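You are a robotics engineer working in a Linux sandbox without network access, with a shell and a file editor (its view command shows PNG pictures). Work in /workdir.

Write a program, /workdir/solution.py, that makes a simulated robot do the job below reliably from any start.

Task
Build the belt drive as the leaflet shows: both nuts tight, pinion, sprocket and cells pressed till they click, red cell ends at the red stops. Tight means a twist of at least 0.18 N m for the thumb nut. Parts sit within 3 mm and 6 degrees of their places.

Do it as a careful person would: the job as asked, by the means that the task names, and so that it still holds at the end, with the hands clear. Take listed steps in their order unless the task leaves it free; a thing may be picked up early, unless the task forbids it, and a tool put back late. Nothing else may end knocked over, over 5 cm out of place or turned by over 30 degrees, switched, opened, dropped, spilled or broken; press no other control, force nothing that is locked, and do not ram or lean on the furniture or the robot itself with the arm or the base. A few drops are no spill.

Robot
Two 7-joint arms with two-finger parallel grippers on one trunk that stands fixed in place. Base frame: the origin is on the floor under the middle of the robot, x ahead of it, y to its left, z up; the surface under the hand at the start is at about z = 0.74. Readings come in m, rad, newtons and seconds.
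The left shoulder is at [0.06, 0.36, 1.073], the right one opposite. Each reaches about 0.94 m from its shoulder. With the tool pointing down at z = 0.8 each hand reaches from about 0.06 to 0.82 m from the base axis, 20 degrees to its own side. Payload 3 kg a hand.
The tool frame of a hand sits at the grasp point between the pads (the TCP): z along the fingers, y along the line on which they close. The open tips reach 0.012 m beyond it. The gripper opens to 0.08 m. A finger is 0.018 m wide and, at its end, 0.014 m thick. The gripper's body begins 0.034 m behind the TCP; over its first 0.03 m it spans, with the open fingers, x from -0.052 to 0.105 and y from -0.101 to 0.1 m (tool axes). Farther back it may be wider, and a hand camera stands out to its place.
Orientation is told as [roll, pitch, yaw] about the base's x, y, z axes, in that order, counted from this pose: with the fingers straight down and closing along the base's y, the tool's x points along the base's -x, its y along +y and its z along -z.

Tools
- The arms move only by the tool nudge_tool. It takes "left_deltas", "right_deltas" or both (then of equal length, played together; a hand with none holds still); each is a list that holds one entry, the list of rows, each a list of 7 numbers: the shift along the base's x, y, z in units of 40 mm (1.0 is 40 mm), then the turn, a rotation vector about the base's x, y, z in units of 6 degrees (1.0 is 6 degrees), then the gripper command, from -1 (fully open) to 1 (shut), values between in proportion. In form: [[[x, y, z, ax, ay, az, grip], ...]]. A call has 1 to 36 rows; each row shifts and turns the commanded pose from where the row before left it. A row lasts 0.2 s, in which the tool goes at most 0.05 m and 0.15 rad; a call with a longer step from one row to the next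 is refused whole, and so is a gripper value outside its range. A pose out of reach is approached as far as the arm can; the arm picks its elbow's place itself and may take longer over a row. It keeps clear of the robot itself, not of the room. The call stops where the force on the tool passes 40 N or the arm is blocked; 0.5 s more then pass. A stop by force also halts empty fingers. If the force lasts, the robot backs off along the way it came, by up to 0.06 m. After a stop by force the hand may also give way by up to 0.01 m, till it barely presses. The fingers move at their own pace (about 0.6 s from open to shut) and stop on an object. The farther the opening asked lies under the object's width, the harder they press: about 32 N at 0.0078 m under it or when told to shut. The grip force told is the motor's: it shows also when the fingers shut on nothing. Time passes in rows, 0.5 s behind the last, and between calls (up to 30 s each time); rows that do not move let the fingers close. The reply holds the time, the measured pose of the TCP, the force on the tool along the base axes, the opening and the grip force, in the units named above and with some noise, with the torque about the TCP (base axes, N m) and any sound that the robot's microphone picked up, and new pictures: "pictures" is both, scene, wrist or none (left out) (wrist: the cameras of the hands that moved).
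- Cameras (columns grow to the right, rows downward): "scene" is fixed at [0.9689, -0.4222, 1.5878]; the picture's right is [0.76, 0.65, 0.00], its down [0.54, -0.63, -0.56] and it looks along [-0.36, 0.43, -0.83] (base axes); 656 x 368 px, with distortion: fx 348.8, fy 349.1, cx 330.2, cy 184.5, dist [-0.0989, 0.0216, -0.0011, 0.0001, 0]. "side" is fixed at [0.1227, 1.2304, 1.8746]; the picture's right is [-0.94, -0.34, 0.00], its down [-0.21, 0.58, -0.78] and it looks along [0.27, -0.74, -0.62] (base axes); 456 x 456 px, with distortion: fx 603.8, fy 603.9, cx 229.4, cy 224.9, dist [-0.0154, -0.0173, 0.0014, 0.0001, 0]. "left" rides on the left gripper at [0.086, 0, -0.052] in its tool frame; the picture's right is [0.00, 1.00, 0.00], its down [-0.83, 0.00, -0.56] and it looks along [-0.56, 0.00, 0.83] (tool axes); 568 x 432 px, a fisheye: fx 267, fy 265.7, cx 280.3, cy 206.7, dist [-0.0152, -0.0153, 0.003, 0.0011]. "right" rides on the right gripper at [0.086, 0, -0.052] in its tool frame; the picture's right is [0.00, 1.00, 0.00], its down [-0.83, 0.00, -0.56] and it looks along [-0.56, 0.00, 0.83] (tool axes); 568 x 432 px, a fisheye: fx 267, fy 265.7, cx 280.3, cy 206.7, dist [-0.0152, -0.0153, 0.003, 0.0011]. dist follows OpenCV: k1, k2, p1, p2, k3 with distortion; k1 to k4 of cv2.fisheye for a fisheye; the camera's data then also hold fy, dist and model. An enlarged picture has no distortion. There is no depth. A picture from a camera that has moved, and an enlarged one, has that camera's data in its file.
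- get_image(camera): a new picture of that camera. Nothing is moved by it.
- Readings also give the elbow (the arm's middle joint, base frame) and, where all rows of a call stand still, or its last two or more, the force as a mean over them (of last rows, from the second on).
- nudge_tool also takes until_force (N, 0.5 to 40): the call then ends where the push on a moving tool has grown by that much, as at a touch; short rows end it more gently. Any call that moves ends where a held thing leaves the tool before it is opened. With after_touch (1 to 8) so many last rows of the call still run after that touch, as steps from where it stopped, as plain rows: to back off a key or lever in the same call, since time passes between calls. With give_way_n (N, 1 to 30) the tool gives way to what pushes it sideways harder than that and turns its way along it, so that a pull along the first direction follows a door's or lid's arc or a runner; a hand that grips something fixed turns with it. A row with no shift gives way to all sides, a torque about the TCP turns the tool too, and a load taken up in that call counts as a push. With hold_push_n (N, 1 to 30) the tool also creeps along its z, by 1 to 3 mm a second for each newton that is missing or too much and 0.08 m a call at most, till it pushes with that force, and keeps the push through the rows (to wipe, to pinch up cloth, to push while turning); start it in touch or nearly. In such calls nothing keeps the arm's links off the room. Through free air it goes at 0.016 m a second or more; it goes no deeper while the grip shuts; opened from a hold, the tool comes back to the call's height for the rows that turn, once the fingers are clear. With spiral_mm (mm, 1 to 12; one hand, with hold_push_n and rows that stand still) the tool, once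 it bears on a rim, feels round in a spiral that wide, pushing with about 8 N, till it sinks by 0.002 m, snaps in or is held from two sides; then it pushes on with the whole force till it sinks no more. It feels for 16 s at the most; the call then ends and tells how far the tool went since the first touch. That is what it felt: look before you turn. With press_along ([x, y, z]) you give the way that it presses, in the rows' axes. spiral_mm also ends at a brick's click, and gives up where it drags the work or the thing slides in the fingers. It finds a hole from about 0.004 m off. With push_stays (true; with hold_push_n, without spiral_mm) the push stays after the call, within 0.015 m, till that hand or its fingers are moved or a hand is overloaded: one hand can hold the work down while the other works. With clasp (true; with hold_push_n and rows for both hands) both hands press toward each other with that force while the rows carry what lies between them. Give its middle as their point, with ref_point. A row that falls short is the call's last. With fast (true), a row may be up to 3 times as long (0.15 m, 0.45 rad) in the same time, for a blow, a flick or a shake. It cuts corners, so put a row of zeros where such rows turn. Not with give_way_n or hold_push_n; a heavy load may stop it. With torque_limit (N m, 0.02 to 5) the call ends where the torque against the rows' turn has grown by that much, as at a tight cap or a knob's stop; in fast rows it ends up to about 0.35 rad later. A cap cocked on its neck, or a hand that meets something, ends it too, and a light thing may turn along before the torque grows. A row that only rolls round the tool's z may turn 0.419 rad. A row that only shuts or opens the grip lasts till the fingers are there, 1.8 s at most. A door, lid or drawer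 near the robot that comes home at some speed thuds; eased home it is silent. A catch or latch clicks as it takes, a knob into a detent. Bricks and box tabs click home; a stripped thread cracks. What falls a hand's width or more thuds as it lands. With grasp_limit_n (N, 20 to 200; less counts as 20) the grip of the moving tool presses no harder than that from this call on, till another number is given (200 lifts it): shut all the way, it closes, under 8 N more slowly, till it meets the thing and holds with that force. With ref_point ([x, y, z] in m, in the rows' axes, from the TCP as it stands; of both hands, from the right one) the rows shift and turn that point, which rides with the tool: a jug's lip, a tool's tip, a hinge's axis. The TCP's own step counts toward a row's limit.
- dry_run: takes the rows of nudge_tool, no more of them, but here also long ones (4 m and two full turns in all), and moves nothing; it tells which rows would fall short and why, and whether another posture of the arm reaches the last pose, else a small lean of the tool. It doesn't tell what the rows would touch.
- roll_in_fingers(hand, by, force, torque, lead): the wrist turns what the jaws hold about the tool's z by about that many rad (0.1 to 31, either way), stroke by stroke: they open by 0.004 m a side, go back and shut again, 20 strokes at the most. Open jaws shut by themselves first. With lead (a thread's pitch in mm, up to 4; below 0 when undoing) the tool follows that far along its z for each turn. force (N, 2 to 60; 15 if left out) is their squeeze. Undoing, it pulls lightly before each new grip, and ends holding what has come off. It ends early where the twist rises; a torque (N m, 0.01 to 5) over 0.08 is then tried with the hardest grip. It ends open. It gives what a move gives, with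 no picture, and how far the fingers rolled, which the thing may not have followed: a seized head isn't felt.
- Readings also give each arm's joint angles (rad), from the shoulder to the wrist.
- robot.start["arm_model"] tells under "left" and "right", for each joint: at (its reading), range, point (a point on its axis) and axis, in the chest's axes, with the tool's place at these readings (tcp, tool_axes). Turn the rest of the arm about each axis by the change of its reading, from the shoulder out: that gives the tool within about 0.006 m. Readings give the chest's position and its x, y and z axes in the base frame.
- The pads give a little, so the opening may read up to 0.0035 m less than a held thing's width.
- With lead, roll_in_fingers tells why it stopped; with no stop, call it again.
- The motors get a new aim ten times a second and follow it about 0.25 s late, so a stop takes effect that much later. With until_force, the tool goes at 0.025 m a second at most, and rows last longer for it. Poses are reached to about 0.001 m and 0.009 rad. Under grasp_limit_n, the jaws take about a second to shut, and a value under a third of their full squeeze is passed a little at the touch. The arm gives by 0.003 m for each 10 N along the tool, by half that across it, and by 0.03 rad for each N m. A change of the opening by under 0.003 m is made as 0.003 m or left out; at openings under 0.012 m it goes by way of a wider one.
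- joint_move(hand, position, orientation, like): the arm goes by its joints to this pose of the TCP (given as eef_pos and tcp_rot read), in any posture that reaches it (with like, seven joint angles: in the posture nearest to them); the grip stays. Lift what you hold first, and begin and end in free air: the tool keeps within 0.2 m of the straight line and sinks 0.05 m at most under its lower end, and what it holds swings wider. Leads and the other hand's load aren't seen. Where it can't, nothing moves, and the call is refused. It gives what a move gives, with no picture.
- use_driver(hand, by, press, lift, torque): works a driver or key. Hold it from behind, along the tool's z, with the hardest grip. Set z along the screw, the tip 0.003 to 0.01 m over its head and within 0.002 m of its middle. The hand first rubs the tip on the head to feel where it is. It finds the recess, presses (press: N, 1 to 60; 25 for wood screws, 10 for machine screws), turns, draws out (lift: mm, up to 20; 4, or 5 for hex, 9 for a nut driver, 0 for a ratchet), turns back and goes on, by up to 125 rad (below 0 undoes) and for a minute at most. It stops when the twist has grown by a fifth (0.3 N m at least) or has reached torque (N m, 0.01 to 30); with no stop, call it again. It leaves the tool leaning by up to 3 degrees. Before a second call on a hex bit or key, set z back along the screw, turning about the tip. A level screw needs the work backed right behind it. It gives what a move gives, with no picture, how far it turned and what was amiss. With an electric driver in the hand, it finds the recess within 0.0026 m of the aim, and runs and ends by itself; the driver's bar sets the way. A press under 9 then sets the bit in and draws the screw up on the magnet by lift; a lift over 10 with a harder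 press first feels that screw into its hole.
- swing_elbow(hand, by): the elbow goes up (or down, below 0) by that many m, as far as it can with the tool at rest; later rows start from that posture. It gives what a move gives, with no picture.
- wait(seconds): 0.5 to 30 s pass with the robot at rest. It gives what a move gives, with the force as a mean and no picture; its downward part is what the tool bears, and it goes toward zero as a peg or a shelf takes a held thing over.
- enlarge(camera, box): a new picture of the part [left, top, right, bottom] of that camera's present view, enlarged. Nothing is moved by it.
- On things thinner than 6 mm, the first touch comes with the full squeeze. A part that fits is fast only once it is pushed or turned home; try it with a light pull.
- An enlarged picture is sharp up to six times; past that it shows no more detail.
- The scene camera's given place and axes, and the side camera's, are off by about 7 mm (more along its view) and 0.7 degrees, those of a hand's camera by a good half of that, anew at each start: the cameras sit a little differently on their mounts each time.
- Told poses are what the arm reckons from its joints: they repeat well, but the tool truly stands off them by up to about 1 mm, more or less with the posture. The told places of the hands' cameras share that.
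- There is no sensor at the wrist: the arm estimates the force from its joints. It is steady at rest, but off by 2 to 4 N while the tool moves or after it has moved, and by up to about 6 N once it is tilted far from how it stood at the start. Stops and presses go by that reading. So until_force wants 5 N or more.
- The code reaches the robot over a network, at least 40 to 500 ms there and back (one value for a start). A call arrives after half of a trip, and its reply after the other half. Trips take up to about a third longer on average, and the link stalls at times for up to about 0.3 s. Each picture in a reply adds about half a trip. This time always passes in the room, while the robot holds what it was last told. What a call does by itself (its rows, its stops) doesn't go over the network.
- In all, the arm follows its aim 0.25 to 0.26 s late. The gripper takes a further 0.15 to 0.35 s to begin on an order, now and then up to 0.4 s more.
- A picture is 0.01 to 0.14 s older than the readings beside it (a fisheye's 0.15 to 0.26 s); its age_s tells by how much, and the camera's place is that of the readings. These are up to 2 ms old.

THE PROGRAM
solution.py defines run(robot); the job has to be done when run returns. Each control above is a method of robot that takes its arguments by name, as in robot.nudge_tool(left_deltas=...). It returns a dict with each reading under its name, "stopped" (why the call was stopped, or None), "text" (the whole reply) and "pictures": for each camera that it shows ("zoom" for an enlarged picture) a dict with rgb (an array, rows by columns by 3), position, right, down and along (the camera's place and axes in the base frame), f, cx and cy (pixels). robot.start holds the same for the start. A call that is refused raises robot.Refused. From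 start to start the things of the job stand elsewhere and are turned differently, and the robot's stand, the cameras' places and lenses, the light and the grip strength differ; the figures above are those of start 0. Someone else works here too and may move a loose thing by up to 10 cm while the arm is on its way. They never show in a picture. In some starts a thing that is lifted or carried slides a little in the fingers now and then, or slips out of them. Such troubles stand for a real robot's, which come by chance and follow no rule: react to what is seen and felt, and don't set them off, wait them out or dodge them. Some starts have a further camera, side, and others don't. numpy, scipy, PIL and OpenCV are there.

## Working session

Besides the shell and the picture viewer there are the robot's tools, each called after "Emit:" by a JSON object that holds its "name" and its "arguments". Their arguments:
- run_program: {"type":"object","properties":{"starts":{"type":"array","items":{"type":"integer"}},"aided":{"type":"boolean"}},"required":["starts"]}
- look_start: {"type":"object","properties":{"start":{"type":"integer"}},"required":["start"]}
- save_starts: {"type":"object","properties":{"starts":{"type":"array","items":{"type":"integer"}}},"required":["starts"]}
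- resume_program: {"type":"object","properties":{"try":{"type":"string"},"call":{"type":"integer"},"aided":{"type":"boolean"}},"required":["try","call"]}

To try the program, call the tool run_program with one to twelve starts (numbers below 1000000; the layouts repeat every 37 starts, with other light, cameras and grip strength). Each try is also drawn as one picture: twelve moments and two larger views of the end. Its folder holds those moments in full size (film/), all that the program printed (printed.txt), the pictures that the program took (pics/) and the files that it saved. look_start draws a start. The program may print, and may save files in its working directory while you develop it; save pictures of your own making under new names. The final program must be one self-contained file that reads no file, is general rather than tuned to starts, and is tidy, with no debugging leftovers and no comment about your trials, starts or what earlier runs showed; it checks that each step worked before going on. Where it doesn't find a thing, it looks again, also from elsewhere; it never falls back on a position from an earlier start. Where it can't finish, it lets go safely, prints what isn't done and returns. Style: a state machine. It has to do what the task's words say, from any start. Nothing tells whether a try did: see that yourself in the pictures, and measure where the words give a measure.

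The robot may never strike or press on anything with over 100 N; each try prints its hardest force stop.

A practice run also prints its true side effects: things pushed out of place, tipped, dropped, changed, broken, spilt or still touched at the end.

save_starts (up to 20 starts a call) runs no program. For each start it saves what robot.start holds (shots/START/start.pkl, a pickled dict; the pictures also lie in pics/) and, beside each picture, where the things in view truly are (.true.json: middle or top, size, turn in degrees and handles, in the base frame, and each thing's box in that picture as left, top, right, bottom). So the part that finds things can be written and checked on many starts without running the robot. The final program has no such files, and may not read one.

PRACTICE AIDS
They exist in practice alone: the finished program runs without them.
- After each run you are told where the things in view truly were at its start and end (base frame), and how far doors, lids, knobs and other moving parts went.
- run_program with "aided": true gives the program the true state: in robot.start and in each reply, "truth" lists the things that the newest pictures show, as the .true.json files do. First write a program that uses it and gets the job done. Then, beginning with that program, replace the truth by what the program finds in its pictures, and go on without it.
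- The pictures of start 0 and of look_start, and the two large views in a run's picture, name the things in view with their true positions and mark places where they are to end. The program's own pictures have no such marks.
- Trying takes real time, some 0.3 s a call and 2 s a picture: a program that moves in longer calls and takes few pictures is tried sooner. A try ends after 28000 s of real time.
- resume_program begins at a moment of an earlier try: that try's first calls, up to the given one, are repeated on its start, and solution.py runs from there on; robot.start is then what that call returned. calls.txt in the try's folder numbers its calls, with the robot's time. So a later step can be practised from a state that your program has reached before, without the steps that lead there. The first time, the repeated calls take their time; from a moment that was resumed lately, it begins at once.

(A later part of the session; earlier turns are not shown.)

```bash
cd /workdir && ls src dev runs && wc -l src/* && cat src/00_head.py src/50_arm.py
```

```text
dev:
__pycache__
bench.py
build.py
calls.py
core.py
data.py
dbg.py
dbg2.py
ed.py
full.py
kin.py
logs.py
meas.py
mk.sh
mont.py
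ortho.py
parts_meas.py
plate_meas.py
rec.py
replay.py
smoke.py
surv.py
t_brute.py
t_cal.py
t_cal2.py
t_cal3.py
t_cand.py
t_col.py
t_d.py
t_fix.py
t_look.py
t_motor.py
t_odds.py
t_plan.py
t_search.py
t_tight.py
truth.py
xl.py

runs:
003_start1
004_start0
005_start0
006_start0
007_start0
008_start0
009_start0
010_start0
010_start35
011_start0
012_start0
013_start35
014_start35
015_start37
015_start42
015_start46
015_start49
015_start52
015_start53
015_start54
015_start60
015_start65
015_start66
015_start67
015_start73
016_start0
017_start15
017_start17
017_start23
017_start24
017_start28
017_start29
017_start30
017_start35
017_start5
017_start9
018_start0
018_start19
018_start2
018_start32
019_start1
019_start14
019_start16
019_start17
019_start21
019_start24
019_start29
019_start4
019_start5
019_start8
019_start9

src:
00_head.py
10_geometry.py
20_kit.py
30_camera.py
40_fit.py
45_search.py
50_arm.py
53_relief.py
55_bench.py
60_plan.py
65_pilot.py
70_job.py
   20 src/00_head.py
  185 src/10_geometry.py
  202 src/20_kit.py
  138 src/30_camera.py
   91 src/40_fit.py
  149 src/45_search.py
  193 src/50_arm.py
   53 src/53_relief.py
  179 src/55_bench.py
  258 src/60_plan.py
   73 src/65_pilot.py
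  365 src/70_job.py
 1906 total
"""Builds the belt drive of the leaflet with a two-armed robot.

The hand cameras are calibrated on the drive plate, and every part is found by fitting
its known shape to the pictures.  A state machine then takes the leaflet's steps in
order: find a part, plan a grasp, pick it up, measure it in the hand, fit it, press or
tighten it, and check the result.  Lengths are in millimetres, angles in radians.
"""
import contextlib
import copy
import functools
import itertools
import math
import re
from dataclasses import dataclass, field, replace

import cv2
import numpy as np
from scipy import ndimage
from scipy.spatial.transform import Rotation

# ---------------------------------------------------------------------------- the robot

POINTING_DOWN = np.diag([-1.0, 1.0, -1.0])
FULL_OPENING = 80


class Trouble(Exception):
    """Something did not go as planned."""


def attitude_of(tilt, yaw):
    """The tool's rotation when it is yawed about the vertical and then tilted."""
    return turn(tilt) @ turn(Z * yaw) @ POINTING_DOWN


def wrapped(angle):
    return (angle + math.pi) % math.tau - math.pi


class Link:
    """The line to the robot; it keeps the latest readings and counts the clicks that are heard."""

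    def __init__(self, robot):
        self.robot, self.readings, self.clicks = robot, dict(robot.start), 0

    def call(self, control, **arguments):
        try:
            reply = getattr(self.robot, control)(**arguments)
        except self.robot.Refused as refusal:
            raise Trouble(f"{control} was refused: {refusal}") from refusal
        self.readings.update(reply)
        self.clicks += any(line.startswith("heard:") and "snap" in line for line in reply["text"].splitlines())
        return reply


class Arm:
    """One arm with its gripper and hand camera."""
    UPPER_ARM, FOREARM, WRIST_OFFSET, WRIST_HEIGHT = 326.6, 392.8, 88, 207
    LONGEST_STRETCH = 713
    HOME_JOINTS = [0.0, 0.3, 0.0, 1.8, 0.0, 1.1, 0.0]

    def __init__(self, link, name):
        self.link, self.name, self.side = link, name, 1 if name == "left" else -1
        model = link.readings["arm_model"][name]
        self.shoulder = 1000 * np.add(link.readings["chest position"], model["point"][1])
        self.roll_middle, self.roll_reach = np.mean(model["range"][6]), np.ptp(model["range"][6]) / 2
        self.asked_opening, self.load = FULL_OPENING, None
        self.home = pose((680, 470 * self.side, 1000), POINTING_DOWN)
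        self.picture = link.call("get_image", camera=name)["pictures"][name]
        axes = np.transpose([self.picture[axis] for axis in ("right", "down", "along")])
        told = pose(1000 * np.asarray(self.picture["position"]), Rotation.from_matrix(axes).as_matrix())
        self.camera = Camera(inverse(self.pose) @ told)

    def reading(self, what):
        return np.asarray(self.link.readings[f"{self.name}_{what}"], float)

    @property
    def pose(self):
        rotation = Rotation.from_euler("xyz", self.reading("tcp_rot")).as_matrix() @ POINTING_DOWN
        return pose(1000 * self.reading("eef_pos"), rotation)

    @property
    def opening(self):
        return 1000 * float(self.reading("width"))

    @property
    def twist(self):
        """How far the upper arm is wound about itself."""
        return abs(self.reading("joint angles")[[0, 2]]).max()

    def view(self, picture=None):
        return View(picture or self.picture, self.camera, self.pose, self.opening, self.load)

    def look(self):
        return self.view(self.link.call("get_image", camera=self.name)["pictures"][self.name])

    def look_closely(self, points, border=10):
        """An enlarged picture of some points and a border round them."""
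        wide = self.view()
        pixels, border = wide.project(points), border * wide.pixels_per_mm(np.mean(points, axis=0))
        half = min(max(np.ptp(pixels, axis=0).max() / 2 + border, 48), 200)
        middle = np.clip((pixels.min(0) + pixels.max(0)) / 2, half, wide.size - half)
        box = [*(middle - half), *(middle + half)]
        return self.view(self.link.call("enlarge", camera=self.name, box=[float(x) for x in box])["pictures"]["zoom"])

    def posture(self, tools):
        """For tool poses, with the elbow up: the arm's stretch, the wrist's bend and its roll from mid-range."""
        x, y, z = (tools[..., :3, axis] for axis in range(3))
        top = tools[..., :3, 3] - self.WRIST_HEIGHT * z - self.shoulder
        outward = unit(top * (1, 1, 0))
        for _ in range(3):
            wrist = top - self.WRIST_OFFSET * outward
            stretch, line = np.linalg.norm(wrist, axis=-1, keepdims=True), unit(wrist)
            cosine = (self.FOREARM ** 2 + stretch ** 2 - self.UPPER_ARM ** 2) / (2 * self.FOREARM * stretch)
            droop = np.arccos(np.clip(cosine, -1, 1)) + 12 * DEG
            forearm = line * np.cos(droop) + unit(line * line[..., 2:] - Z) * np.sin(droop)
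            along = (forearm * z).sum(-1, keepdims=True)
            outward = unit(forearm - along * z)
        roll = self.side * np.arctan2(-(outward * y).sum(-1), -(outward * x).sum(-1))
        return stretch[..., 0], np.arccos(along[..., 0]), wrapped(roll - self.roll_middle)

    def strain(self, tools):
        """How awkward tool poses are for the arm; infinite where it cannot take them."""
        stretch, bend, roll = self.posture(tools)
        tilt = np.arccos(np.clip(-tools[..., 2, 2], -1, 1))
        excesses = ((stretch - 670) / 40, (stretch - 700) / 8, (abs(roll) - 90 * DEG) / (70 * DEG), (25 * DEG - bend) / (15 * DEG))
        possible = (stretch < self.LONGEST_STRETCH) & (abs(roll) < self.roll_reach - 10 * DEG) & (tilt < 63 * DEG)
        return np.where(possible, (tilt / (30 * DEG)) ** 2 + sum(np.maximum(e, 0) ** 2 for e in excesses), np.inf)

    def within_reach(self, tool):
        """The pose, drawn toward the shoulder as far as need be."""
        while self.posture(tool)[0] > self.LONGEST_STRETCH - 5:
            tool = shifted(tool, 5 * unit((self.shoulder - tool[:3, 3]) * (1, 1, 0)))
        return tool

    def tilt_and_yaw(self, tool, roll):
        """A pose's tilt, and its yaw counted on in the way that the wrist's roll allows."""
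        tilt = swing(-Z, tool[:3, 2])
        level = tilt.T @ tool[:3, :3] @ POINTING_DOWN
        dx, dy, _ = tool[:3, 3] - self.shoulder
        guess = math.atan2(dy, dx) + self.side * roll
        return rotation_vector(tilt), guess + wrapped(math.atan2(level[1, 0], level[0, 0]) - guess)

    def route(self, goals, pace=40.0):
        """Poses, one for each row, along straight lines through the goals, easing off at each."""
        poses = [self.pose]
        tilt, yaw = self.tilt_and_yaw(poses[0], self.reading("joint angles")[6])
        for goal in goals:
            start = poses[-1]
            new_tilt, new_yaw = self.tilt_and_yaw(goal, self.roll_middle + self.posture(goal)[2])
            if abs(wrapped(new_yaw - yaw)) < 0.2:
                new_yaw = yaw + wrapped(new_yaw - yaw)
            shift = goal[:3, 3] - start[:3, 3]
            size = max(np.linalg.norm(shift) / pace, (np.linalg.norm(new_tilt - tilt) + abs(new_yaw - yaw)) / 0.14)
            count = math.ceil(size + min(2.0, 6 * size) + 1e-6)
            speeds = np.minimum(np.minimum(np.arange(count) + 1, count - np.arange(count)), 3)
            for share in np.cumsum(speeds) / speeds.sum():
                attitude = attitude_of(tilt + share * (new_tilt - tilt), yaw + share * (new_yaw - yaw))
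                poses.append(pose(start[:3, 3] + share * shift, attitude))
            tilt, yaw = new_tilt, new_yaw
        return poses

    def rows(self, poses):
        grip = 1 - 2 * self.asked_opening / FULL_OPENING
        return [[*map(float, (b[:3, 3] - a[:3, 3]) / 40), *map(float, rotation_vector(b[:3, :3] @ a[:3, :3].T) / (6 * DEG)),
                 float(grip)] for a, b in itertools.pairwise(poses)]

    def nudge(self, poses, **options):
        """Moves the tool along the poses; gives the last reply."""
        rows = self.rows(poses)
        for first in range(0, len(rows), 36):
            reply = self.link.call("nudge_tool", **{f"{self.name}_deltas": [rows[first:first + 36]]}, **options)
            if reply["stopped"]:
                break
        return reply

    def miss(self, goal):
        """How far the tool is off a pose, a turn counting by what it does 60 mm away."""
        error = inverse(goal) @ self.pose
        return np.linalg.norm(error[:3, 3]) + 60 * np.linalg.norm(rotation_vector(error[:3, :3]))

    def move(self, *goals, tolerance=2.0, pace=40.0):
        """Moves through free air, and corrects the last pose till it is met."""
        for _ in range(4):
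            reply = self.nudge(self.route(goals, pace))
            if reply["stopped"]:
                raise Trouble(f"the {self.name} arm was stopped: {reply['stopped']}")
            if self.miss(goals[-1]) < tolerance:
                return
            goals = goals[-1:]
        if self.miss(goals[-1]) > 3 * tolerance + 2:
            raise Trouble(f"the {self.name} arm did not reach its goal")

    def straighten(self):
        """Takes the arm from near its home into its home posture, if it can."""
        with contextlib.suppress(Trouble):
            self.link.call("joint_move", hand=self.name, position=[float(x) for x in self.home[:3, 3] / 1000],
                           orientation=[0.0, 0.0, 0.0], like=self.HOME_JOINTS)

    def feel_towards(self, *goals, pace=5.0):
        """Moves slowly; tells whether something was touched on the way."""
        return bool(self.nudge(self.route(goals, pace), until_force=7)["stopped"])

    def push_down(self, force, *goals, **options):
        """Presses downward, at rest or on the way to some goals."""
        poses = [self.pose] * 5 + (self.route(goals, pace=3) if goals else [self.pose])
        return self.nudge(poses, hold_push_n=force, press_along=[0, 0, -1], **options)

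    def set_fingers(self, opening):
        self.asked_opening = min(opening, FULL_OPENING)
        self.nudge([self.pose] * 2)
```

```bash
cd /workdir && cat src/70_job.py
```

```text
# --------------------------------------------------------------------- the state machine

# Places of the left hand, as x and y from the plate's middle, height, pitch and yaw in degrees.
SURVEY = [(-200, 200, 960, 0, 0), (-80, 340, 960, 0, 0), (60, 320, 950, 12, 0), (70, 150, 950, 12, 0), (-90, 100, 970, 0, 0)]
CALIBRATION = [(-90, 100, 970, 0, 0), (20, 60, 900, 0, -75), (-10, 0, 880, -20, 0), (20, 0, 920, 22, 0), (20, -60, 900, 0, 75)]
SECOND_SURVEY = [(-280, 60, 930, 0, 0), (-200, 330, 930, 0, 30), (20, 380, 930, 0, -40), (110, 230, 900, 25, 0),
                 (90, 40, 910, 25, 0), (-20, 60, 920, 0, -70), (-40, 0, 900, -15, 0)]
MOST_ATTEMPTS = 12
NUT_TORQUE, NUT_PITCH = 0.27, 1.0


def vantage(arm, origin, x, y, height, pitch, yaw):
    """A pose over a point; the right hand's is the mirror image of the left hand's."""
    return pose((origin[0] + x, origin[1] + arm.side * y, height), attitude_of(Y * pitch * DEG, arm.side * yaw * DEG))


class Job:
    """Each state is a method that gives the next one."""

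    def __init__(self, robot):
        self.link = Link(robot)
        self.arms = [Arm(self.link, name) for name in ("left", "right")]
        self.bench = self.pilot = None
        self.steps = list(STEPS)
        self.start_step()

    def start_step(self):
        self.attempts, self.searches, self.spoiled = 0, 0, []
        self.plan, self.last_seen, self.clicks_before = Plan(), None, self.link.clicks
        self.arm_error, self.was_level = np.zeros(3), True
        self.seat, self.target, self.lift = None, None, 0.0
        self.turned, self.tight = 0.0, False

    @property
    def step(self):
        return self.steps[0]

    @property
    def arm(self):
        return self.plan.arm

    @property
    def clicked(self):
        return self.link.clicks > self.clicks_before

    def run(self, state):
        while state:
            try:
                state = state()
            except Trouble as trouble:
                print(f"Trouble in '{state.__name__}': {trouble}.")
                state = None if state == self.finish else self.again(self.recover)

    def again(self, state):
        """Counts a further attempt at the present step."""
        self.attempts += 1
        return state if self.attempts <= MOST_ATTEMPTS else self.finish

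    # Finding things

    def find_plate(self):
        for place in ((560, 170, 1020), (620, 230, 1100), (470, 200, 1080)):
            views = []
            for arm in self.arms:
                arm.move(vantage(arm, (0, 0), *place, 0, 0))
                views.append(arm.look())
            plate = rough_plate(views)
            if plate is not None:
                self.bench = Bench(plate)
                self.pilot = Pilot(self.arms, self.bench)
                return self.survey
        print("The work board is not to be seen.")
        return self.finish

    def survey(self):
        """Calibrates both cameras on the plate, and finds the furniture and the parts."""
        bench, plates, views = self.bench, [], {}
        for arm in self.arms:
            origin = bench.plate[:3, 3]
            views[arm] = self.pilot.wide_views(arm, [vantage(arm, origin, *place) for place in SURVEY])
            vantages = [arm.within_reach(vantage(arm, origin, *place)) for place in CALIBRATION]
            fit = calibrate(arm.camera, bench.plate, self.pilot.close_views(arm, vantages, Thing(PLATE, bench.plate).points))
            bench.plate = fit.pose
            bench.learn_colour(arm.camera, views[arm])
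            plates.append(fit.pose)
        difference = inverse(plates[0]) @ plates[1]
        if np.linalg.norm(difference[:3, 3]) > 4:
            raise Trouble("the two cameras disagree about the plate")
        bench.plate = plates[0] @ pose(difference[:3, 3] / 2, turn(rotation_vector(difference[:3, :3]) / 2))
        bench.find_furniture([view for arm in self.arms for view in views[arm][1:3]])
        bench.find_parts([view for arm in self.arms for view in views[arm]])
        bench.surveyed = True
        return self.choose_part

    def search_for_part(self):
        """Looks round the place where the part was last seen, and after that all over the bench."""
        bench, self.searches = self.bench, self.searches + 1
        if self.searches > 4:
            print(f"The {self.step.kind.name} is not to be found.")
            return self.finish
        if self.last_seen is not None:
            spot, self.last_seen = self.last_seen, None
            arm = self.arm or self.arms[0]
            arm.asked_opening = FULL_OPENING
            places = ((-40, 0, 930, 0, 0), (30, 80, 900, 12, 0), (30, -80, 900, 12, 0))
            views = self.pilot.wide_views(arm, [vantage(arm, spot, *place) for place in places])
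        else:
            views, places = [], SURVEY if self.searches % 2 else SECOND_SURVEY
            for arm in self.arms:
                arm.asked_opening = FULL_OPENING
                views += self.pilot.wide_views(arm, [vantage(arm, bench.plate[:3, 3], *place) for place in places])
            bench.parts = [part for part in bench.parts if part.fitted]
        bench.find_parts(views, on_plate=True)
        return self.choose_part

    def lose(self, part):
        self.last_seen = part.middle
        if part in self.bench.parts:
            self.bench.parts.remove(part)
        return self.search_for_part

    # Picking up

    def choose_part(self):
        if not self.steps:
            return self.finish
        parts = [part for part in self.bench.parts if part.kind is self.step.kind and not part.fitted]
        if not parts:
            return self.search_for_part
        plan = plan_for(self.arms, self.bench, parts, self.step, self.spoiled)
        if plan.arm is None:
            print(f"There seems to be no way to take the {self.step.kind.name}.")
            return self.lose(plan.part)
        self.plan = plan
        return self.inspect

    def inspect(self):
        """Measures the part from just above its grasp, and plans anew."""
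        arm, part = self.arm, self.plan.part
        arm.asked_opening = FULL_OPENING
        vantages = self.pilot.vantage_pair(arm, backed_off(self.plan.pick, 30))
        sighting = self.bench.find_again(part, self.pilot.close_views(arm, vantages, part.points))
        if not convincing(part.kind, sighting):
            print(f"The {part.kind.name} is no longer where it was.")
            return self.lose(part)
        self.arm_error, self.searches = -self.bench.put_down(part, sighting.pose), 0
        plan = plan_for([arm], self.bench, [part], self.step, self.spoiled)
        if plan.cost > self.plan.cost + 4 or not near(plan.pick, self.plan.pick, 30, 30 * DEG):
            return self.again(self.choose_part)
        self.plan = plan
        return self.pick_up if plan.drag is None else self.drag

    def drag(self):
        """Draws a cramped part out into the open."""
        arm, part, start = self.arm, self.plan.part, shifted(self.plan.pick, self.arm_error)
        self.spoiled.append(self.plan.pick)
        arm.set_fingers(1)
        if not self.pilot.approach(arm, shifted(start, 15 * Z), shifted(start, 2 * Z)):
            arm.push_down(8, shifted(arm.pose, self.plan.drag))
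        arm.move(shifted(arm.pose, 15 * Z), pace=5)
        part.pose = shifted(part.pose, (arm.pose[:3, 3] - start[:3, 3]) * (0.7, 0.7, 0))
        return self.again(self.lose(part))

    def pick_up(self):
        arm, part, grasp = self.arm, self.plan.part, self.plan.grasp
        pick = shifted(self.plan.pick, self.arm_error)
        arm.set_fingers(grasp.opening)
        if self.pilot.approach(arm, backed_off(pick), pick) and arm.miss(pick) > 2.5:
            raise Trouble(f"the hand touched something on its way to the {part.kind.name}")
        if arm.miss(pick) > 0.8:
            arm.move(pick, tolerance=0.8, pace=5)
        arm.set_fingers(0)
        if not grasp.fits(arm.opening):
            raise Trouble(f"the fingers closed to {arm.opening:.1f} mm on the {part.kind.name}")
        miss = (inverse(arm.pose) @ pick)[:3, 3] * (1, 0, 1)
        if arm.feel_towards(shifted(arm.pose, 12 * Z)) and arm.feel_towards(shifted(arm.pose, 5 * Z)):
            raise Trouble(f"the {part.kind.name} does not lift")
        self.bench.parts.remove(part)
        arm.load = Part(part.shape, shifted(inverse(grasp.tool), miss), part.kind)
        self.was_level = not grasp.skew and min(abs(abs(part.pose[2, 2]) - level) for level in (0, 1)) < 1e-6
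        return self.aim

    def held_grasp(self):
        """The grasp as it now is."""
        grasp, load = self.plan.grasp, self.arm.load
        if not grasp.fits(self.arm.opening):
            raise Trouble(f"the {load.kind.name} has left the fingers")
        lean = angle_between(load.pose[:3, 2], -Z) / DEG if math.isfinite(grasp.lean) else math.inf
        return Grasp(inverse(load.pose), grasp.width, lean)

    def set_down(self):
        """Puts the part on a free spot, to take it anew."""
        arm, grasp, relief = self.arm, self.held_grasp(), self.bench.relief()
        choice = choose_stage(arm, relief, arm.load.kind, free_spots(arm, self.bench, relief), grasp)
        if choice.tool is None:
            raise Trouble(f"there is no way to set the {arm.load.kind.name} down")
        if not self.pilot.approach(arm, shifted(choice.tool, 6 * Z)):
            arm.feel_towards(shifted(choice.tool, (choice.lift - 1) * Z), pace=1.5)
        part = Part(arm.load.shape, arm.pose @ arm.load.pose, arm.load.kind)
        self.let_go()
        if part.pose[2, 2] > 0.7:
            part.pose = turned_about(part.middle, swing(part.pose[:3, 2], Z)) @ part.pose
        part.pose = shifted(part.pose, (self.bench.floor(part.middle) - part.points[:, 2].min()) * Z)
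        self.bench.parts.append(part)
        return self.again(self.choose_part)

    def let_go(self):
        """Opens the fingers a little and backs off."""
        arm = self.arm
        arm.load = None
        arm.set_fingers(max(arm.opening, self.plan.grasp.width + SPARE_OPENING))
        arm.move(backed_off(arm.pose), pace=8)

    # Fitting

    def aim(self):
        """Measures the part in the hand, and its seat from just above it."""
        arm, step, bench, load = self.arm, self.step, self.bench, self.arm.load
        seat = bench.plate @ step.seat
        choice = choose_seat(arm, self.bench.relief(), step, seat, self.held_grasp())
        if choice.tool is None:
            return self.set_down
        around = apply(seat, step.kind.shape.points)
        around = np.vstack([around + offset for offset in (step.guide * Z, 25 * X, -25 * X, 25 * Y, -25 * Y)])
        views, close_ups = [], []
        for place in self.pilot.vantage_pair(arm, shifted(choice.tool, (step.guide - step.rest + 12) * Z)):
            views += self.pilot.close_views(arm, [place], around)
            close_ups.append(arm.look_closely(apply(arm.pose, load.points), border=8))
        load.pose = find_in_hand(load.kind, load.pose, close_ups, self.was_level).pose
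        choice = choose_seat(arm, self.bench.relief(), step, seat, self.held_grasp())
        if choice.tool is None:
            return self.set_down
        self.seat = bench.measure_seat(step, views)
        self.target, self.lift = self.seat @ inverse(seat) @ choice.tool, choice.lift
        return self.insert

    def insert(self):
        """Threads the part on, feeling round for the way in if it stops short."""
        arm, step = self.arm, self.step
        entry, goal = shifted(self.target, (step.guide - step.rest + 4) * Z), shifted(self.target, self.lift * Z)
        self.clicks_before = self.link.clicks
        if not self.pilot.approach(arm, entry):
            arm.move(entry, tolerance=0.3, pace=5)
            threaded = shifted(entry, -min(9, entry[2, 3] - goal[2, 3]) * Z)
            if not arm.feel_towards(threaded, pace=1.2):
                arm.feel_towards(shifted(goal, -0.7 * Z), pace=3)
        self.held_grasp()
        if arm.pose[2, 3] > goal[2, 3] + 2.5:
            arm.push_down(10, spiral_mm=3)
        if arm.pose[2, 3] > goal[2, 3] + 2.5 and not self.clicked:
            raise Trouble(f"the {step.kind.name} does not go on")
        return self.tighten if step.kind is NUT else self.release

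    def release(self):
        if self.step.carrier and not self.clicked:
            self.arm.push_down(20)
        self.let_go()
        return self.press if self.step.clicks and not self.clicked else self.verify

    def press(self):
        """Presses the part home with the fingertips."""
        arm, part = self.arm, Thing(self.step.kind.shape, shifted(self.seat, self.step.rest * Z))
        top = np.array([*part.middle[:2], part.points[:, 2].max()])
        tools = pose(top + (12 - self.step.rest) * Z, self.bench.plate[:3, :3]) @ SPINS @ pose(rotation=POINTING_DOWN)
        if self.step.kind is CELL:
            tools = tools[::len(tools) // 2]
        choice = choose(arm, self.bench.relief(), tools, Grasp(None, 0, 0))
        if choice.tool is None:
            raise Trouble(f"there is no way to press the {self.step.kind.name}")
        touch = shifted(choice.tool, self.step.rest * Z)
        self.pilot.travel(arm, self.pilot.hover(arm, shifted(arm.pose, 15 * Z)))
        arm.set_fingers(4)
        self.pilot.approach(arm, shifted(touch, 12 * Z), shifted(touch, 2 * Z))
        for force in (20, 28):
            if not self.clicked:
                arm.push_down(force)
        arm.move(shifted(arm.pose, 20 * Z), pace=8)
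        return self.verify

    def tighten(self):
        """Runs the nut down its stud, setting the hand right again after every few turns."""
        arm, home = self.arm, shifted(self.target, -(self.step.rest + 1) * Z)
        for _ in range(10):
            text = self.link.call("roll_in_fingers", hand=arm.name, by=15, lead=NUT_PITCH, torque=NUT_TORQUE)["text"]
            self.turned += float(re.search(r"fingers rolled: (-?[\d.]+)", text)[1])
            if "stopped:" in text:
                break
            arm.load, arm.asked_opening = None, arm.opening
            left = max(0, self.step.rest - self.turned / math.tau * NUT_PITCH)
            arm.move(pose(home[:3, 3] + left * Z, swing(arm.pose[:3, 2], home[:3, 2]) @ arm.pose[:3, :3]), tolerance=0.8, pace=5)
        self.tight = "torque asked for" in text
        self.let_go()
        return self.verify

    def regrip(self):
        """Goes back to a nut that is on its stud but not yet tight."""
        self.arm.set_fingers(self.plan.grasp.width + SPARE_OPENING)
        if self.pilot.approach(self.arm, shifted(self.target, 20 * Z), self.target):
            raise Trouble("the hand touched something on its way to the nut")
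        return self.tighten

    def verify(self):
        """Checks in pictures that the part sits on its seat."""
        arm, step = self.arm, self.step
        self.pilot.travel(arm, self.pilot.hover(arm, shifted(arm.pose, 12 * Z)))
        arm.asked_opening = FULL_OPENING
        part = Part(step.kind.shape, self.bench.plate @ step.seat, step.kind)
        vantages = self.pilot.vantage_pair(arm, arm.pose)[::-1]
        sighting = self.bench.find_on_seat(step, self.seat, self.pilot.close_views(arm, vantages, part.points))
        miss = apply(sighting.pose, part.shape.middle) - apply(self.seat, part.shape.middle)
        in_line = sighting.score > 0.3 and math.hypot(*miss[:2]) < 2.5 and angle_between(
            sighting.pose[:3, 2], self.seat[:3, 2]) < 5 * DEG
        if in_line and step.kind is NUT and (miss[2] > 2.5 or not self.tight):
            print("The nut is not yet tight.")
            return self.again(self.regrip)
        if in_line and miss[2] < 2.5:
            print(f"Done: {step.title}.")
            part.fitted = True
            self.bench.parts.append(part)
            self.steps.pop(0)
            self.start_step()
            return self.choose_part
        print(f"The {step.kind.name} is not on its seat.")
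        if not convincing(step.kind, sighting):
            return self.again(self.lose(part))
        self.bench.put_down(part, sighting.pose)
        return self.again(self.choose_part)

    # When things go wrong

    def recover(self):
        """Gets the hand clear, and goes on with what it holds or else looks for the part."""
        if self.bench is None or not self.bench.surveyed:
            return self.find_plate
        arm = self.arm
        if arm is None:
            return self.choose_part
        if arm.load and self.plan.grasp.fits(arm.opening):
            self.pilot.fly(arm, self.pilot.hover(arm, shifted(arm.pose, 10 * Z)))
            return self.aim if self.attempts % 3 else self.set_down
        if arm.load:
            lost = Thing(arm.load.shape, arm.pose @ arm.load.pose)
            self.let_go()
            return self.lose(lost)
        self.spoiled.append(self.plan.pick)
        self.let_go()
        self.pilot.park(arm)
        return self.choose_part

    def finish(self):
        """Lets go of anything still held, takes the hands away, and tells what is left undone."""
        for step in self.steps:
            print(f"Not done: {step.title}.")
        if self.arm and self.arm.load:
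            with contextlib.suppress(Trouble):
                self.set_down()
        for arm in self.arms if self.pilot else ():
            with contextlib.suppress(Trouble):
                self.pilot.park(arm)
        return None


def run(robot):
    job = Job(robot)
    job.run(job.find_plate)
```

```bash
cd /workdir && cat src/55_bench.py src/65_pilot.py src/53_relief.py
```

```text
# ---------------------------------------------------------------------------- the bench

KIT = [BRIDGE, *GEARS.values(), SPROCKET, MOTOR, CELL, CELL, NUT, NUT, *BUSHES.values(), PINION]
PLATE_HEIGHT = 761


def convincing(kind, sighting):
    """Steel mirrors what is round it, so less is asked of the motor's looks."""
    return sighting.score > (0.42 if kind is MOTOR else 0.5)


def nearest_views(views, point, others, count=3):
    """The pictures that show a point and its surroundings best."""
    around = point + 15 * np.array([Z, Z + X, Z - X, Z + Y, Z - Y])
    return sorted(views, key=lambda view: -view.sees(around, others).mean() ** 2 * view.pixels_per_mm(point))[:count]


def rough_plate(views):
    """Where the plate stands, judged by the work board under it."""
    steps = np.arange(-650, 650, Overview.SPACING)
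    patches = Overview(views, grid(steps + 700, steps, [PLATE_HEIGHT + BOARD_Z])).patches("board")
    for patch in patches[:1]:
        middle, sides, angle = cv2.minAreaRect(patch[:, :2].astype(np.float32))
        yaw = wrapped(2 * (angle + 90 * (sides[0] > sides[1])) * DEG) / 2
        if np.allclose(sorted(sides), (np.ptp(BOARD_X), np.ptp(BOARD_Y)), atol=45):
            return pose((*middle, PLATE_HEIGHT), turn(Z * yaw)) @ pose((-np.mean(BOARD_X), 0, 0))
    return None


def calibrate(camera, plate, views):
    """Learns from close pictures of the plate how a camera really sits; gives the plate's fit."""
    for _ in range(4):
        fit = fit_edges(PLATE, plate, views, (10, 10, 10, 0, 0, 0.05), (8, 8, 6, 4, 3, 2, 1, 0.7, 0.7),
                        mount_doubt=(4, 4, 4, 0.01, 0.01, 0.01), spacing=3)
        camera.mount, plate = camera.mount @ fit.correction, fit.pose
        if np.linalg.norm(fit.correction[:3, 3]) < 0.2:
            break
    return fit


class Bench:
    """What is known of the work place."""

    def __init__(self, plate):
        self.plate, self.furniture, self.parts, self.surveyed = plate, [], [], False

    @property
    def table(self):
        return self.plate[2, 3] + TABLE_Z

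    def screens(self, but=None):
        """The things that may hide a part."""
        return [Thing(PLATE, self.plate), Thing(BOARD, self.plate)] + [part for part in self.parts if part is not but]

    def relief(self, but=None):
        return Relief(self.screens(but) + [Thing(shape, self.plate) for shape in FITTINGS] + self.furniture, self.table)

    def put_down(self, part, place):
        """Notes a part's place, set onto what lies close under it; gives the shift that this took."""
        part.pose = place
        lowest = part.points[part.points[:, 2] < part.points[:, 2].min() + 1]
        gap = self.relief(but=part).gaps(pose()[None], lowest, 1)[0]
        shift = -gap * Z * (abs(gap) < 3.5)
        part.pose = shifted(place, shift)
        if part not in self.parts:
            self.parts.append(part)
        return shift

    def floor(self, points):
        """The height of the table, the board or the plate under some points."""
        local = apply(inverse(self.plate), points)[..., :2]
        level = np.full(local.shape[:-1], float(TABLE_Z))
        for slab in (BOARD.solids[0], PLATE.solids[0]):
            low, high = slab.bounds
            level[((local > low[:2] + 1) & (local < high[:2] - 1)).all(-1)] = high[2]
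        return level + self.plate[2, 3]

    def learn_colour(self, camera, views):
        points = apply(self.plate, grid(ticks(*BOARD_X, 15), ticks(*BOARD_Y, 15), [BOARD_Z]).reshape(-1, 3))
        colours = [sample(view.rgb, view.project(points)[None])[0][view.sees(points, self.screens())] for view in views]
        camera.board_colour = np.median(np.vstack(colours), axis=0)

    def find_furniture(self, views):
        """Finds the leaflet behind the board and the basket beside it, if they are there."""
        shifts = grid(ticks(-20, 20, 5), ticks(-30, 30, 6), [0]).reshape(-1, 3)
        leaning = [turn(Z * yaw * DEG) @ turn(Y * LEAFLET_LEAN) for yaw in range(-15, 16, 6)]
        leaflets = [pose((x, y, TABLE_Z + 4), lean) for x in (190, 230, 270) for y in range(-300, 301, 60)
                    for lean in leaning]
        baskets = [pose((x, side * y, TABLE_Z)) for x in range(-120, 201, 40) for y in (490, 550) for side in (-1, 1)]
        for shape, places in ((LEAFLET, leaflets), (BASKET_RIM, baskets)):
            start = best_places(shape, [self.plate @ place for place in places], shifts, views, ())[0]
            fit = fit_edges(shape, start, views, (8, 8, 0, 0, 0, 0.08), (10, 8, 5, 3, 2), spacing=6)
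            if looks(shape, fit.pose, np.zeros((1, 3)), views, ())[0] > 0.2:
                self.furniture.append(Thing(shape, fit.pose))

    def implausibility(self, kind, place, shifts=np.zeros((1, 3))):
        """What speaks against a place: that the part sinks into the floor, or stands on its head."""
        points = apply(place, kind.shape.points)
        lowest = points[np.argsort(points[:, 2])[::len(points) // 24][:8]] + shifts[:, None]
        sunk = (self.floor(lowest) - lowest[..., 2]).max(1)
        on_its_head = place[2, 2] < -0.6 and kind is not CELL and not kind.reversible
        return 0.03 * np.maximum(sunk - 2.5, 0) + 0.08 * on_its_head

    def search(self, kind, spot, views, but=None, radius=9):
        """Looks for a part that rests, in any attitude, round a spot."""
        others, steps = self.screens(but), ticks(-radius, radius, 3)
        shifts = grid(steps, steps, (-9, -4.5, 0, 8)).reshape(-1, 3)
        places = [resting(kind, attitude, np.array([*spot[:2], self.floor(spot)])) for attitude in attitudes(kind)]
        starts = best_places(kind.shape, places, shifts, views, others, lambda p: self.implausibility(kind, p, shifts))
        sightings = [settle(kind, start, views, others) for start in starts[:3]]
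        for sighting in sightings:
            sighting.score -= self.implausibility(kind, sighting.pose)[0]
        return max(sightings, key=lambda sighting: sighting.score)

    def find_again(self, part, views):
        """Looks closely for a part at and round its last known place."""
        others = self.screens(but=part)
        kept = settle(part.kind, part.pose, views, others)
        if kept.score < 0.8:
            found = self.search(part.kind, apply(part.pose, part.kind.badge.middle), views, but=part)
            kept = found if found.score > kept.score + 0.02 else kept
        return levelled(part.kind, settle(part.kind, kept.pose, views, others, 1.5), views, others)

    def measure_seat(self, step, views):
        """Where a step's seat is for the arm that took these pictures, in its present posture."""
        fit = fit_edges(PLATE, self.plate, views, (1.5, 1.5, 1.5, 0, 0, 0.006), (3, 2, 1, 0.7, 0.7), self.parts)
        plate = fit.pose if fit.support > 0.25 else self.plate
        seat = plate @ step.seat
        for carrier in [part for part in self.parts if part.kind is step.carrier]:
            start = plate @ inverse(self.plate) @ carrier.pose
            fit = fit_edges(carrier.shape, start, views, (0.5, 0.5, 0, 0, 0, 0), (1.5, 1, 0.6), self.screens(but=carrier))
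            seat = shifted(seat, fit.pose[:3, 3] - start[:3, 3])
        return seat

    def find_on_seat(self, step, seat, views):
        """Looks for a part on its seat, or caught above it."""
        kind, others = step.kind, self.screens()
        seated = settle(kind, seat, views, others, 1.5, may_lean=False)
        above = best_places(kind.shape, [shifted(seat, z * Z) for z in ticks(0, step.guide + 2, 3)], np.zeros((1, 3)),
                            views, others)
        caught = max((settle(kind, start, views, others, 3.0) for start in above[:2]), key=lambda found: found.score)
        return caught if caught.score > seated.score + 0.06 else seated

    def free_floor(self, points):
        """Which points of the floor lie neither under the furniture nor at a known part."""
        free = np.ones(points.shape[:-1], bool)
        for thing in self.furniture + self.parts:
            hull = cv2.convexHull(thing.points[:, :2].astype(np.float32))[:, 0]
            normals = unit(np.roll(hull, -1, 0) - hull)[:, ::-1] * (1, -1)
            free &= (points[..., :2] @ normals.T - (hull * normals).sum(1)).max(-1) > (0 if thing in self.furniture else 4)
        return free

    def missing(self):
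        kinds = list(KIT)
        for part in self.parts:
            kinds.remove(part.kind)
        return kinds

    def find_parts(self, views, on_plate=False):
        """Looks in the pictures for all parts whose place is not known, the large and plain ones first."""
        steps = np.arange(-480, 480, Overview.SPACING)
        floor = apply(self.plate, grid(steps[abs(steps) < 340], steps, [0]))
        floor[..., 2] = self.floor(floor)
        overview = Overview(views, floor, (5, 13, 24, 31), self.screens() + self.furniture)
        allowed = on_plate | (overview.floor[..., 2] < self.plate[2, 3] - 1)
        for kind in self.missing():
            best = Sighting(None, 0.0)
            for patch in overview.patches(kind.colour, allowed & self.free_floor(overview.floor))[:12]:
                if best.score < 0.78 and kind.may_cover(len(patch) * Overview.SPACING ** 2):
                    spot = patch.mean(0)
                    radius = np.clip(np.ptp(patch, axis=0).max() / 2 - kind.badge.reach + 6, 9, 18)
                    sighting = self.search(kind, spot, nearest_views(views, spot, self.screens()), radius=radius)
                    middle = apply(sighting.pose, kind.shape.middle)
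                    if all(np.linalg.norm(middle - part.middle) > 9 for part in self.parts):
                        best = max(best, sighting, key=lambda found: found.score)
            if convincing(kind, best):
                self.put_down(Part(kind.shape, best.pose, kind), best.pose)


class Pilot:
    """Takes the hands over the bench without touching anything."""

    def __init__(self, arms, bench):
        self.arms, self.bench = arms, bench

    def headroom(self, arm, tools):
        """How far the hand and its load could sink from the worst of some poses."""
        relief, tools = self.bench.relief(), np.array(tools)
        gaps = [relief.clearance(tools, opening, ROOMY) for opening in ticks(*sorted((arm.opening, arm.asked_opening)), 30)]
        if arm.load:
            gaps.append(relief.gaps(tools @ arm.load.pose, arm.load.shape.points, ROOMY[0]))
        return np.min(gaps)

    def hover(self, arm, tool):
        """The pose, raised till the hand and its load are well clear of everything."""
        return shifted(tool, max(0, 5 - self.headroom(arm, [tool])) * Z)

    def fly(self, arm, goal, tolerance=2.0):
        """Up, across and down to a pose in free air."""
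        def raised(tool, level):
            return shifted(tool, max(0, level - tool[2, 3]) * Z)

        start = arm.pose
        level = min(start[2, 3], goal[2, 3])
        if not near(start, goal, 90, 20 * DEG):
            level = max(level, self.bench.plate[2, 3] + 80)
        across = [shifted(tool, (level - tool[2, 3]) * Z) for tool in arm.route([goal], pace=15)]
        level += max(0, 4 - self.headroom(arm, across))
        corners = [raised(tool, level) for tool in (start, goal) if tool[2, 3] < level - 0.5]
        arm.move(*corners, goal, tolerance=tolerance)

    def park(self, arm):
        if arm.miss(arm.home) > 20:
            self.fly(arm, arm.home, tolerance=20)
        if arm.twist > 0.4:
            arm.straighten()

    def travel(self, arm, goal, tolerance=2.0):
        for other in self.arms:
            if other is not arm or arm.twist > 1.8:
                self.park(other)
        self.fly(arm, goal, tolerance)

    def approach(self, arm, *goals):
        """Comes down on the first goal from above and feels its way on; tells whether it touched something."""
        self.travel(arm, self.hover(arm, goals[0]), tolerance=0.8)
        return arm.feel_towards(*goals)

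    def vantage_pair(self, arm, tool):
        """Two poses with the same attitude for measuring from: one off to the side, and one at the pose given."""
        def awkwardness(option):
            return option[2, 3] / 20 + min(arm.strain(option), 50)

        sideways = unit(tool[:3, 1] * (1, 1, 0))
        options = [self.hover(arm, arm.within_reach(shifted(tool, 20 * Z + side * 55 * sideways))) for side in (-1, 1)]
        return [min(options, key=awkwardness), self.hover(arm, tool)]

    def close_views(self, arm, vantages, points):
        views = []
        for vantage in vantages:
            self.travel(arm, vantage)
            views.append(arm.look_closely(points))
        return views

    def wide_views(self, arm, vantages):
        views = []
        for vantage in vantages:
            self.travel(arm, self.hover(arm, arm.within_reach(vantage)), tolerance=8)
            views.append(arm.look())
        return views


# ---------------------------------------------------------------------------- clearances

MARGINS = (1, 2, 4, 12)
# How wide a berth the fingers and the gripper's body give to things, and the body's berth below.
TIGHT, FAIR, ROOMY = (1, 2, 1), (1, 4, 3), (4, 12, 6)
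BODY_POINTS = np.vstack([solid.surface(5) for solid in HAND_BODY])


@functools.lru_cache(maxsize=32)
def finger_points(opening):
    points = np.vstack([solid.surface(2.5) for solid in fingers(opening)])
    return points[(points[:, 2] > -9) | (abs(points[:, 1]) > opening / 2 + 13)]


@functools.lru_cache(maxsize=48)
def stamp(shape, place):
    """The corner of a thing's footprint and its heights there, widened by each of the margins."""
    place = np.frombuffer(place).reshape(4, 4)
    points, teeth = apply(place, shape.points), max(solid.teeth for solid in shape.solids)
    low, high = points.min(0).astype(int) - MARGINS[-1] - 3, points.max(0).astype(int) + MARGINS[-1] + 3
    cells, sky = grid(np.arange(low[0], high[0]), np.arange(low[1], high[1]), [low[2]]), 1e5
    eye = (low + high) / 2 * (1, 1, 0) + (sky + low[2]) * Z
    shares = shape.entries(apply(inverse(place), eye), apply(inverse(place), cells.reshape(-1, 3)), -0.3 - teeth).min(0)
    heights = (low[2] + sky * (1 - np.minimum(shares, 1.005)) - 0.3 - teeth).reshape(cells.shape[:2]).astype(np.float32)
    return low[:2], np.array([cv2.dilate(heights, cv2.getStructuringElement(cv2.MORPH_ELLIPSE, (2 * margin + 1,) * 2))
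                              for margin in MARGINS])


class Relief:
    """The height of everything on the table, for keeping the hand clear of it."""
    CORNER, SIZE = np.array([150, -750]), np.array([1000, 1500])

    def __init__(self, things, table):
        self.heights = np.full((len(MARGINS), *self.SIZE), table, np.float32)
        for thing in things:
            corner, heights = stamp(thing.shape, thing.pose.tobytes())
            (i, j), (a, b) = np.maximum(corner - self.CORNER, 0), np.maximum(self.CORNER - corner, 0)
            area = self.heights[:, i:i + heights.shape[1] - a, j:j + heights.shape[2] - b]
            np.maximum(area, heights[:, a:a + area.shape[1], b:b + area.shape[2]], out=area)

    def gaps(self, frames, points, margin):
        """For each frame, how far points that are fixed in it could sink before they touch something."""
        frames = frames.astype(np.float32)
        placed = frames[:, :3, :3] @ points.T.astype(np.float32) + frames[:, :3, 3:]
        i, j = (np.clip(placed[:, k] - self.CORNER[k] + 0.5, 0, self.SIZE[k] - 1).astype(np.int32) for k in (0, 1))
        return (placed[:, 2] - self.heights[MARGINS.index(margin)][i, j]).min(1)

    def clearance(self, tools, opening, berth):
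        """How far the hand could sink from each pose."""
        return np.minimum(self.gaps(tools, finger_points(round(opening)), berth[0]) - 0.6,
                          self.gaps(tools, BODY_POINTS, berth[1]) - berth[2])
```

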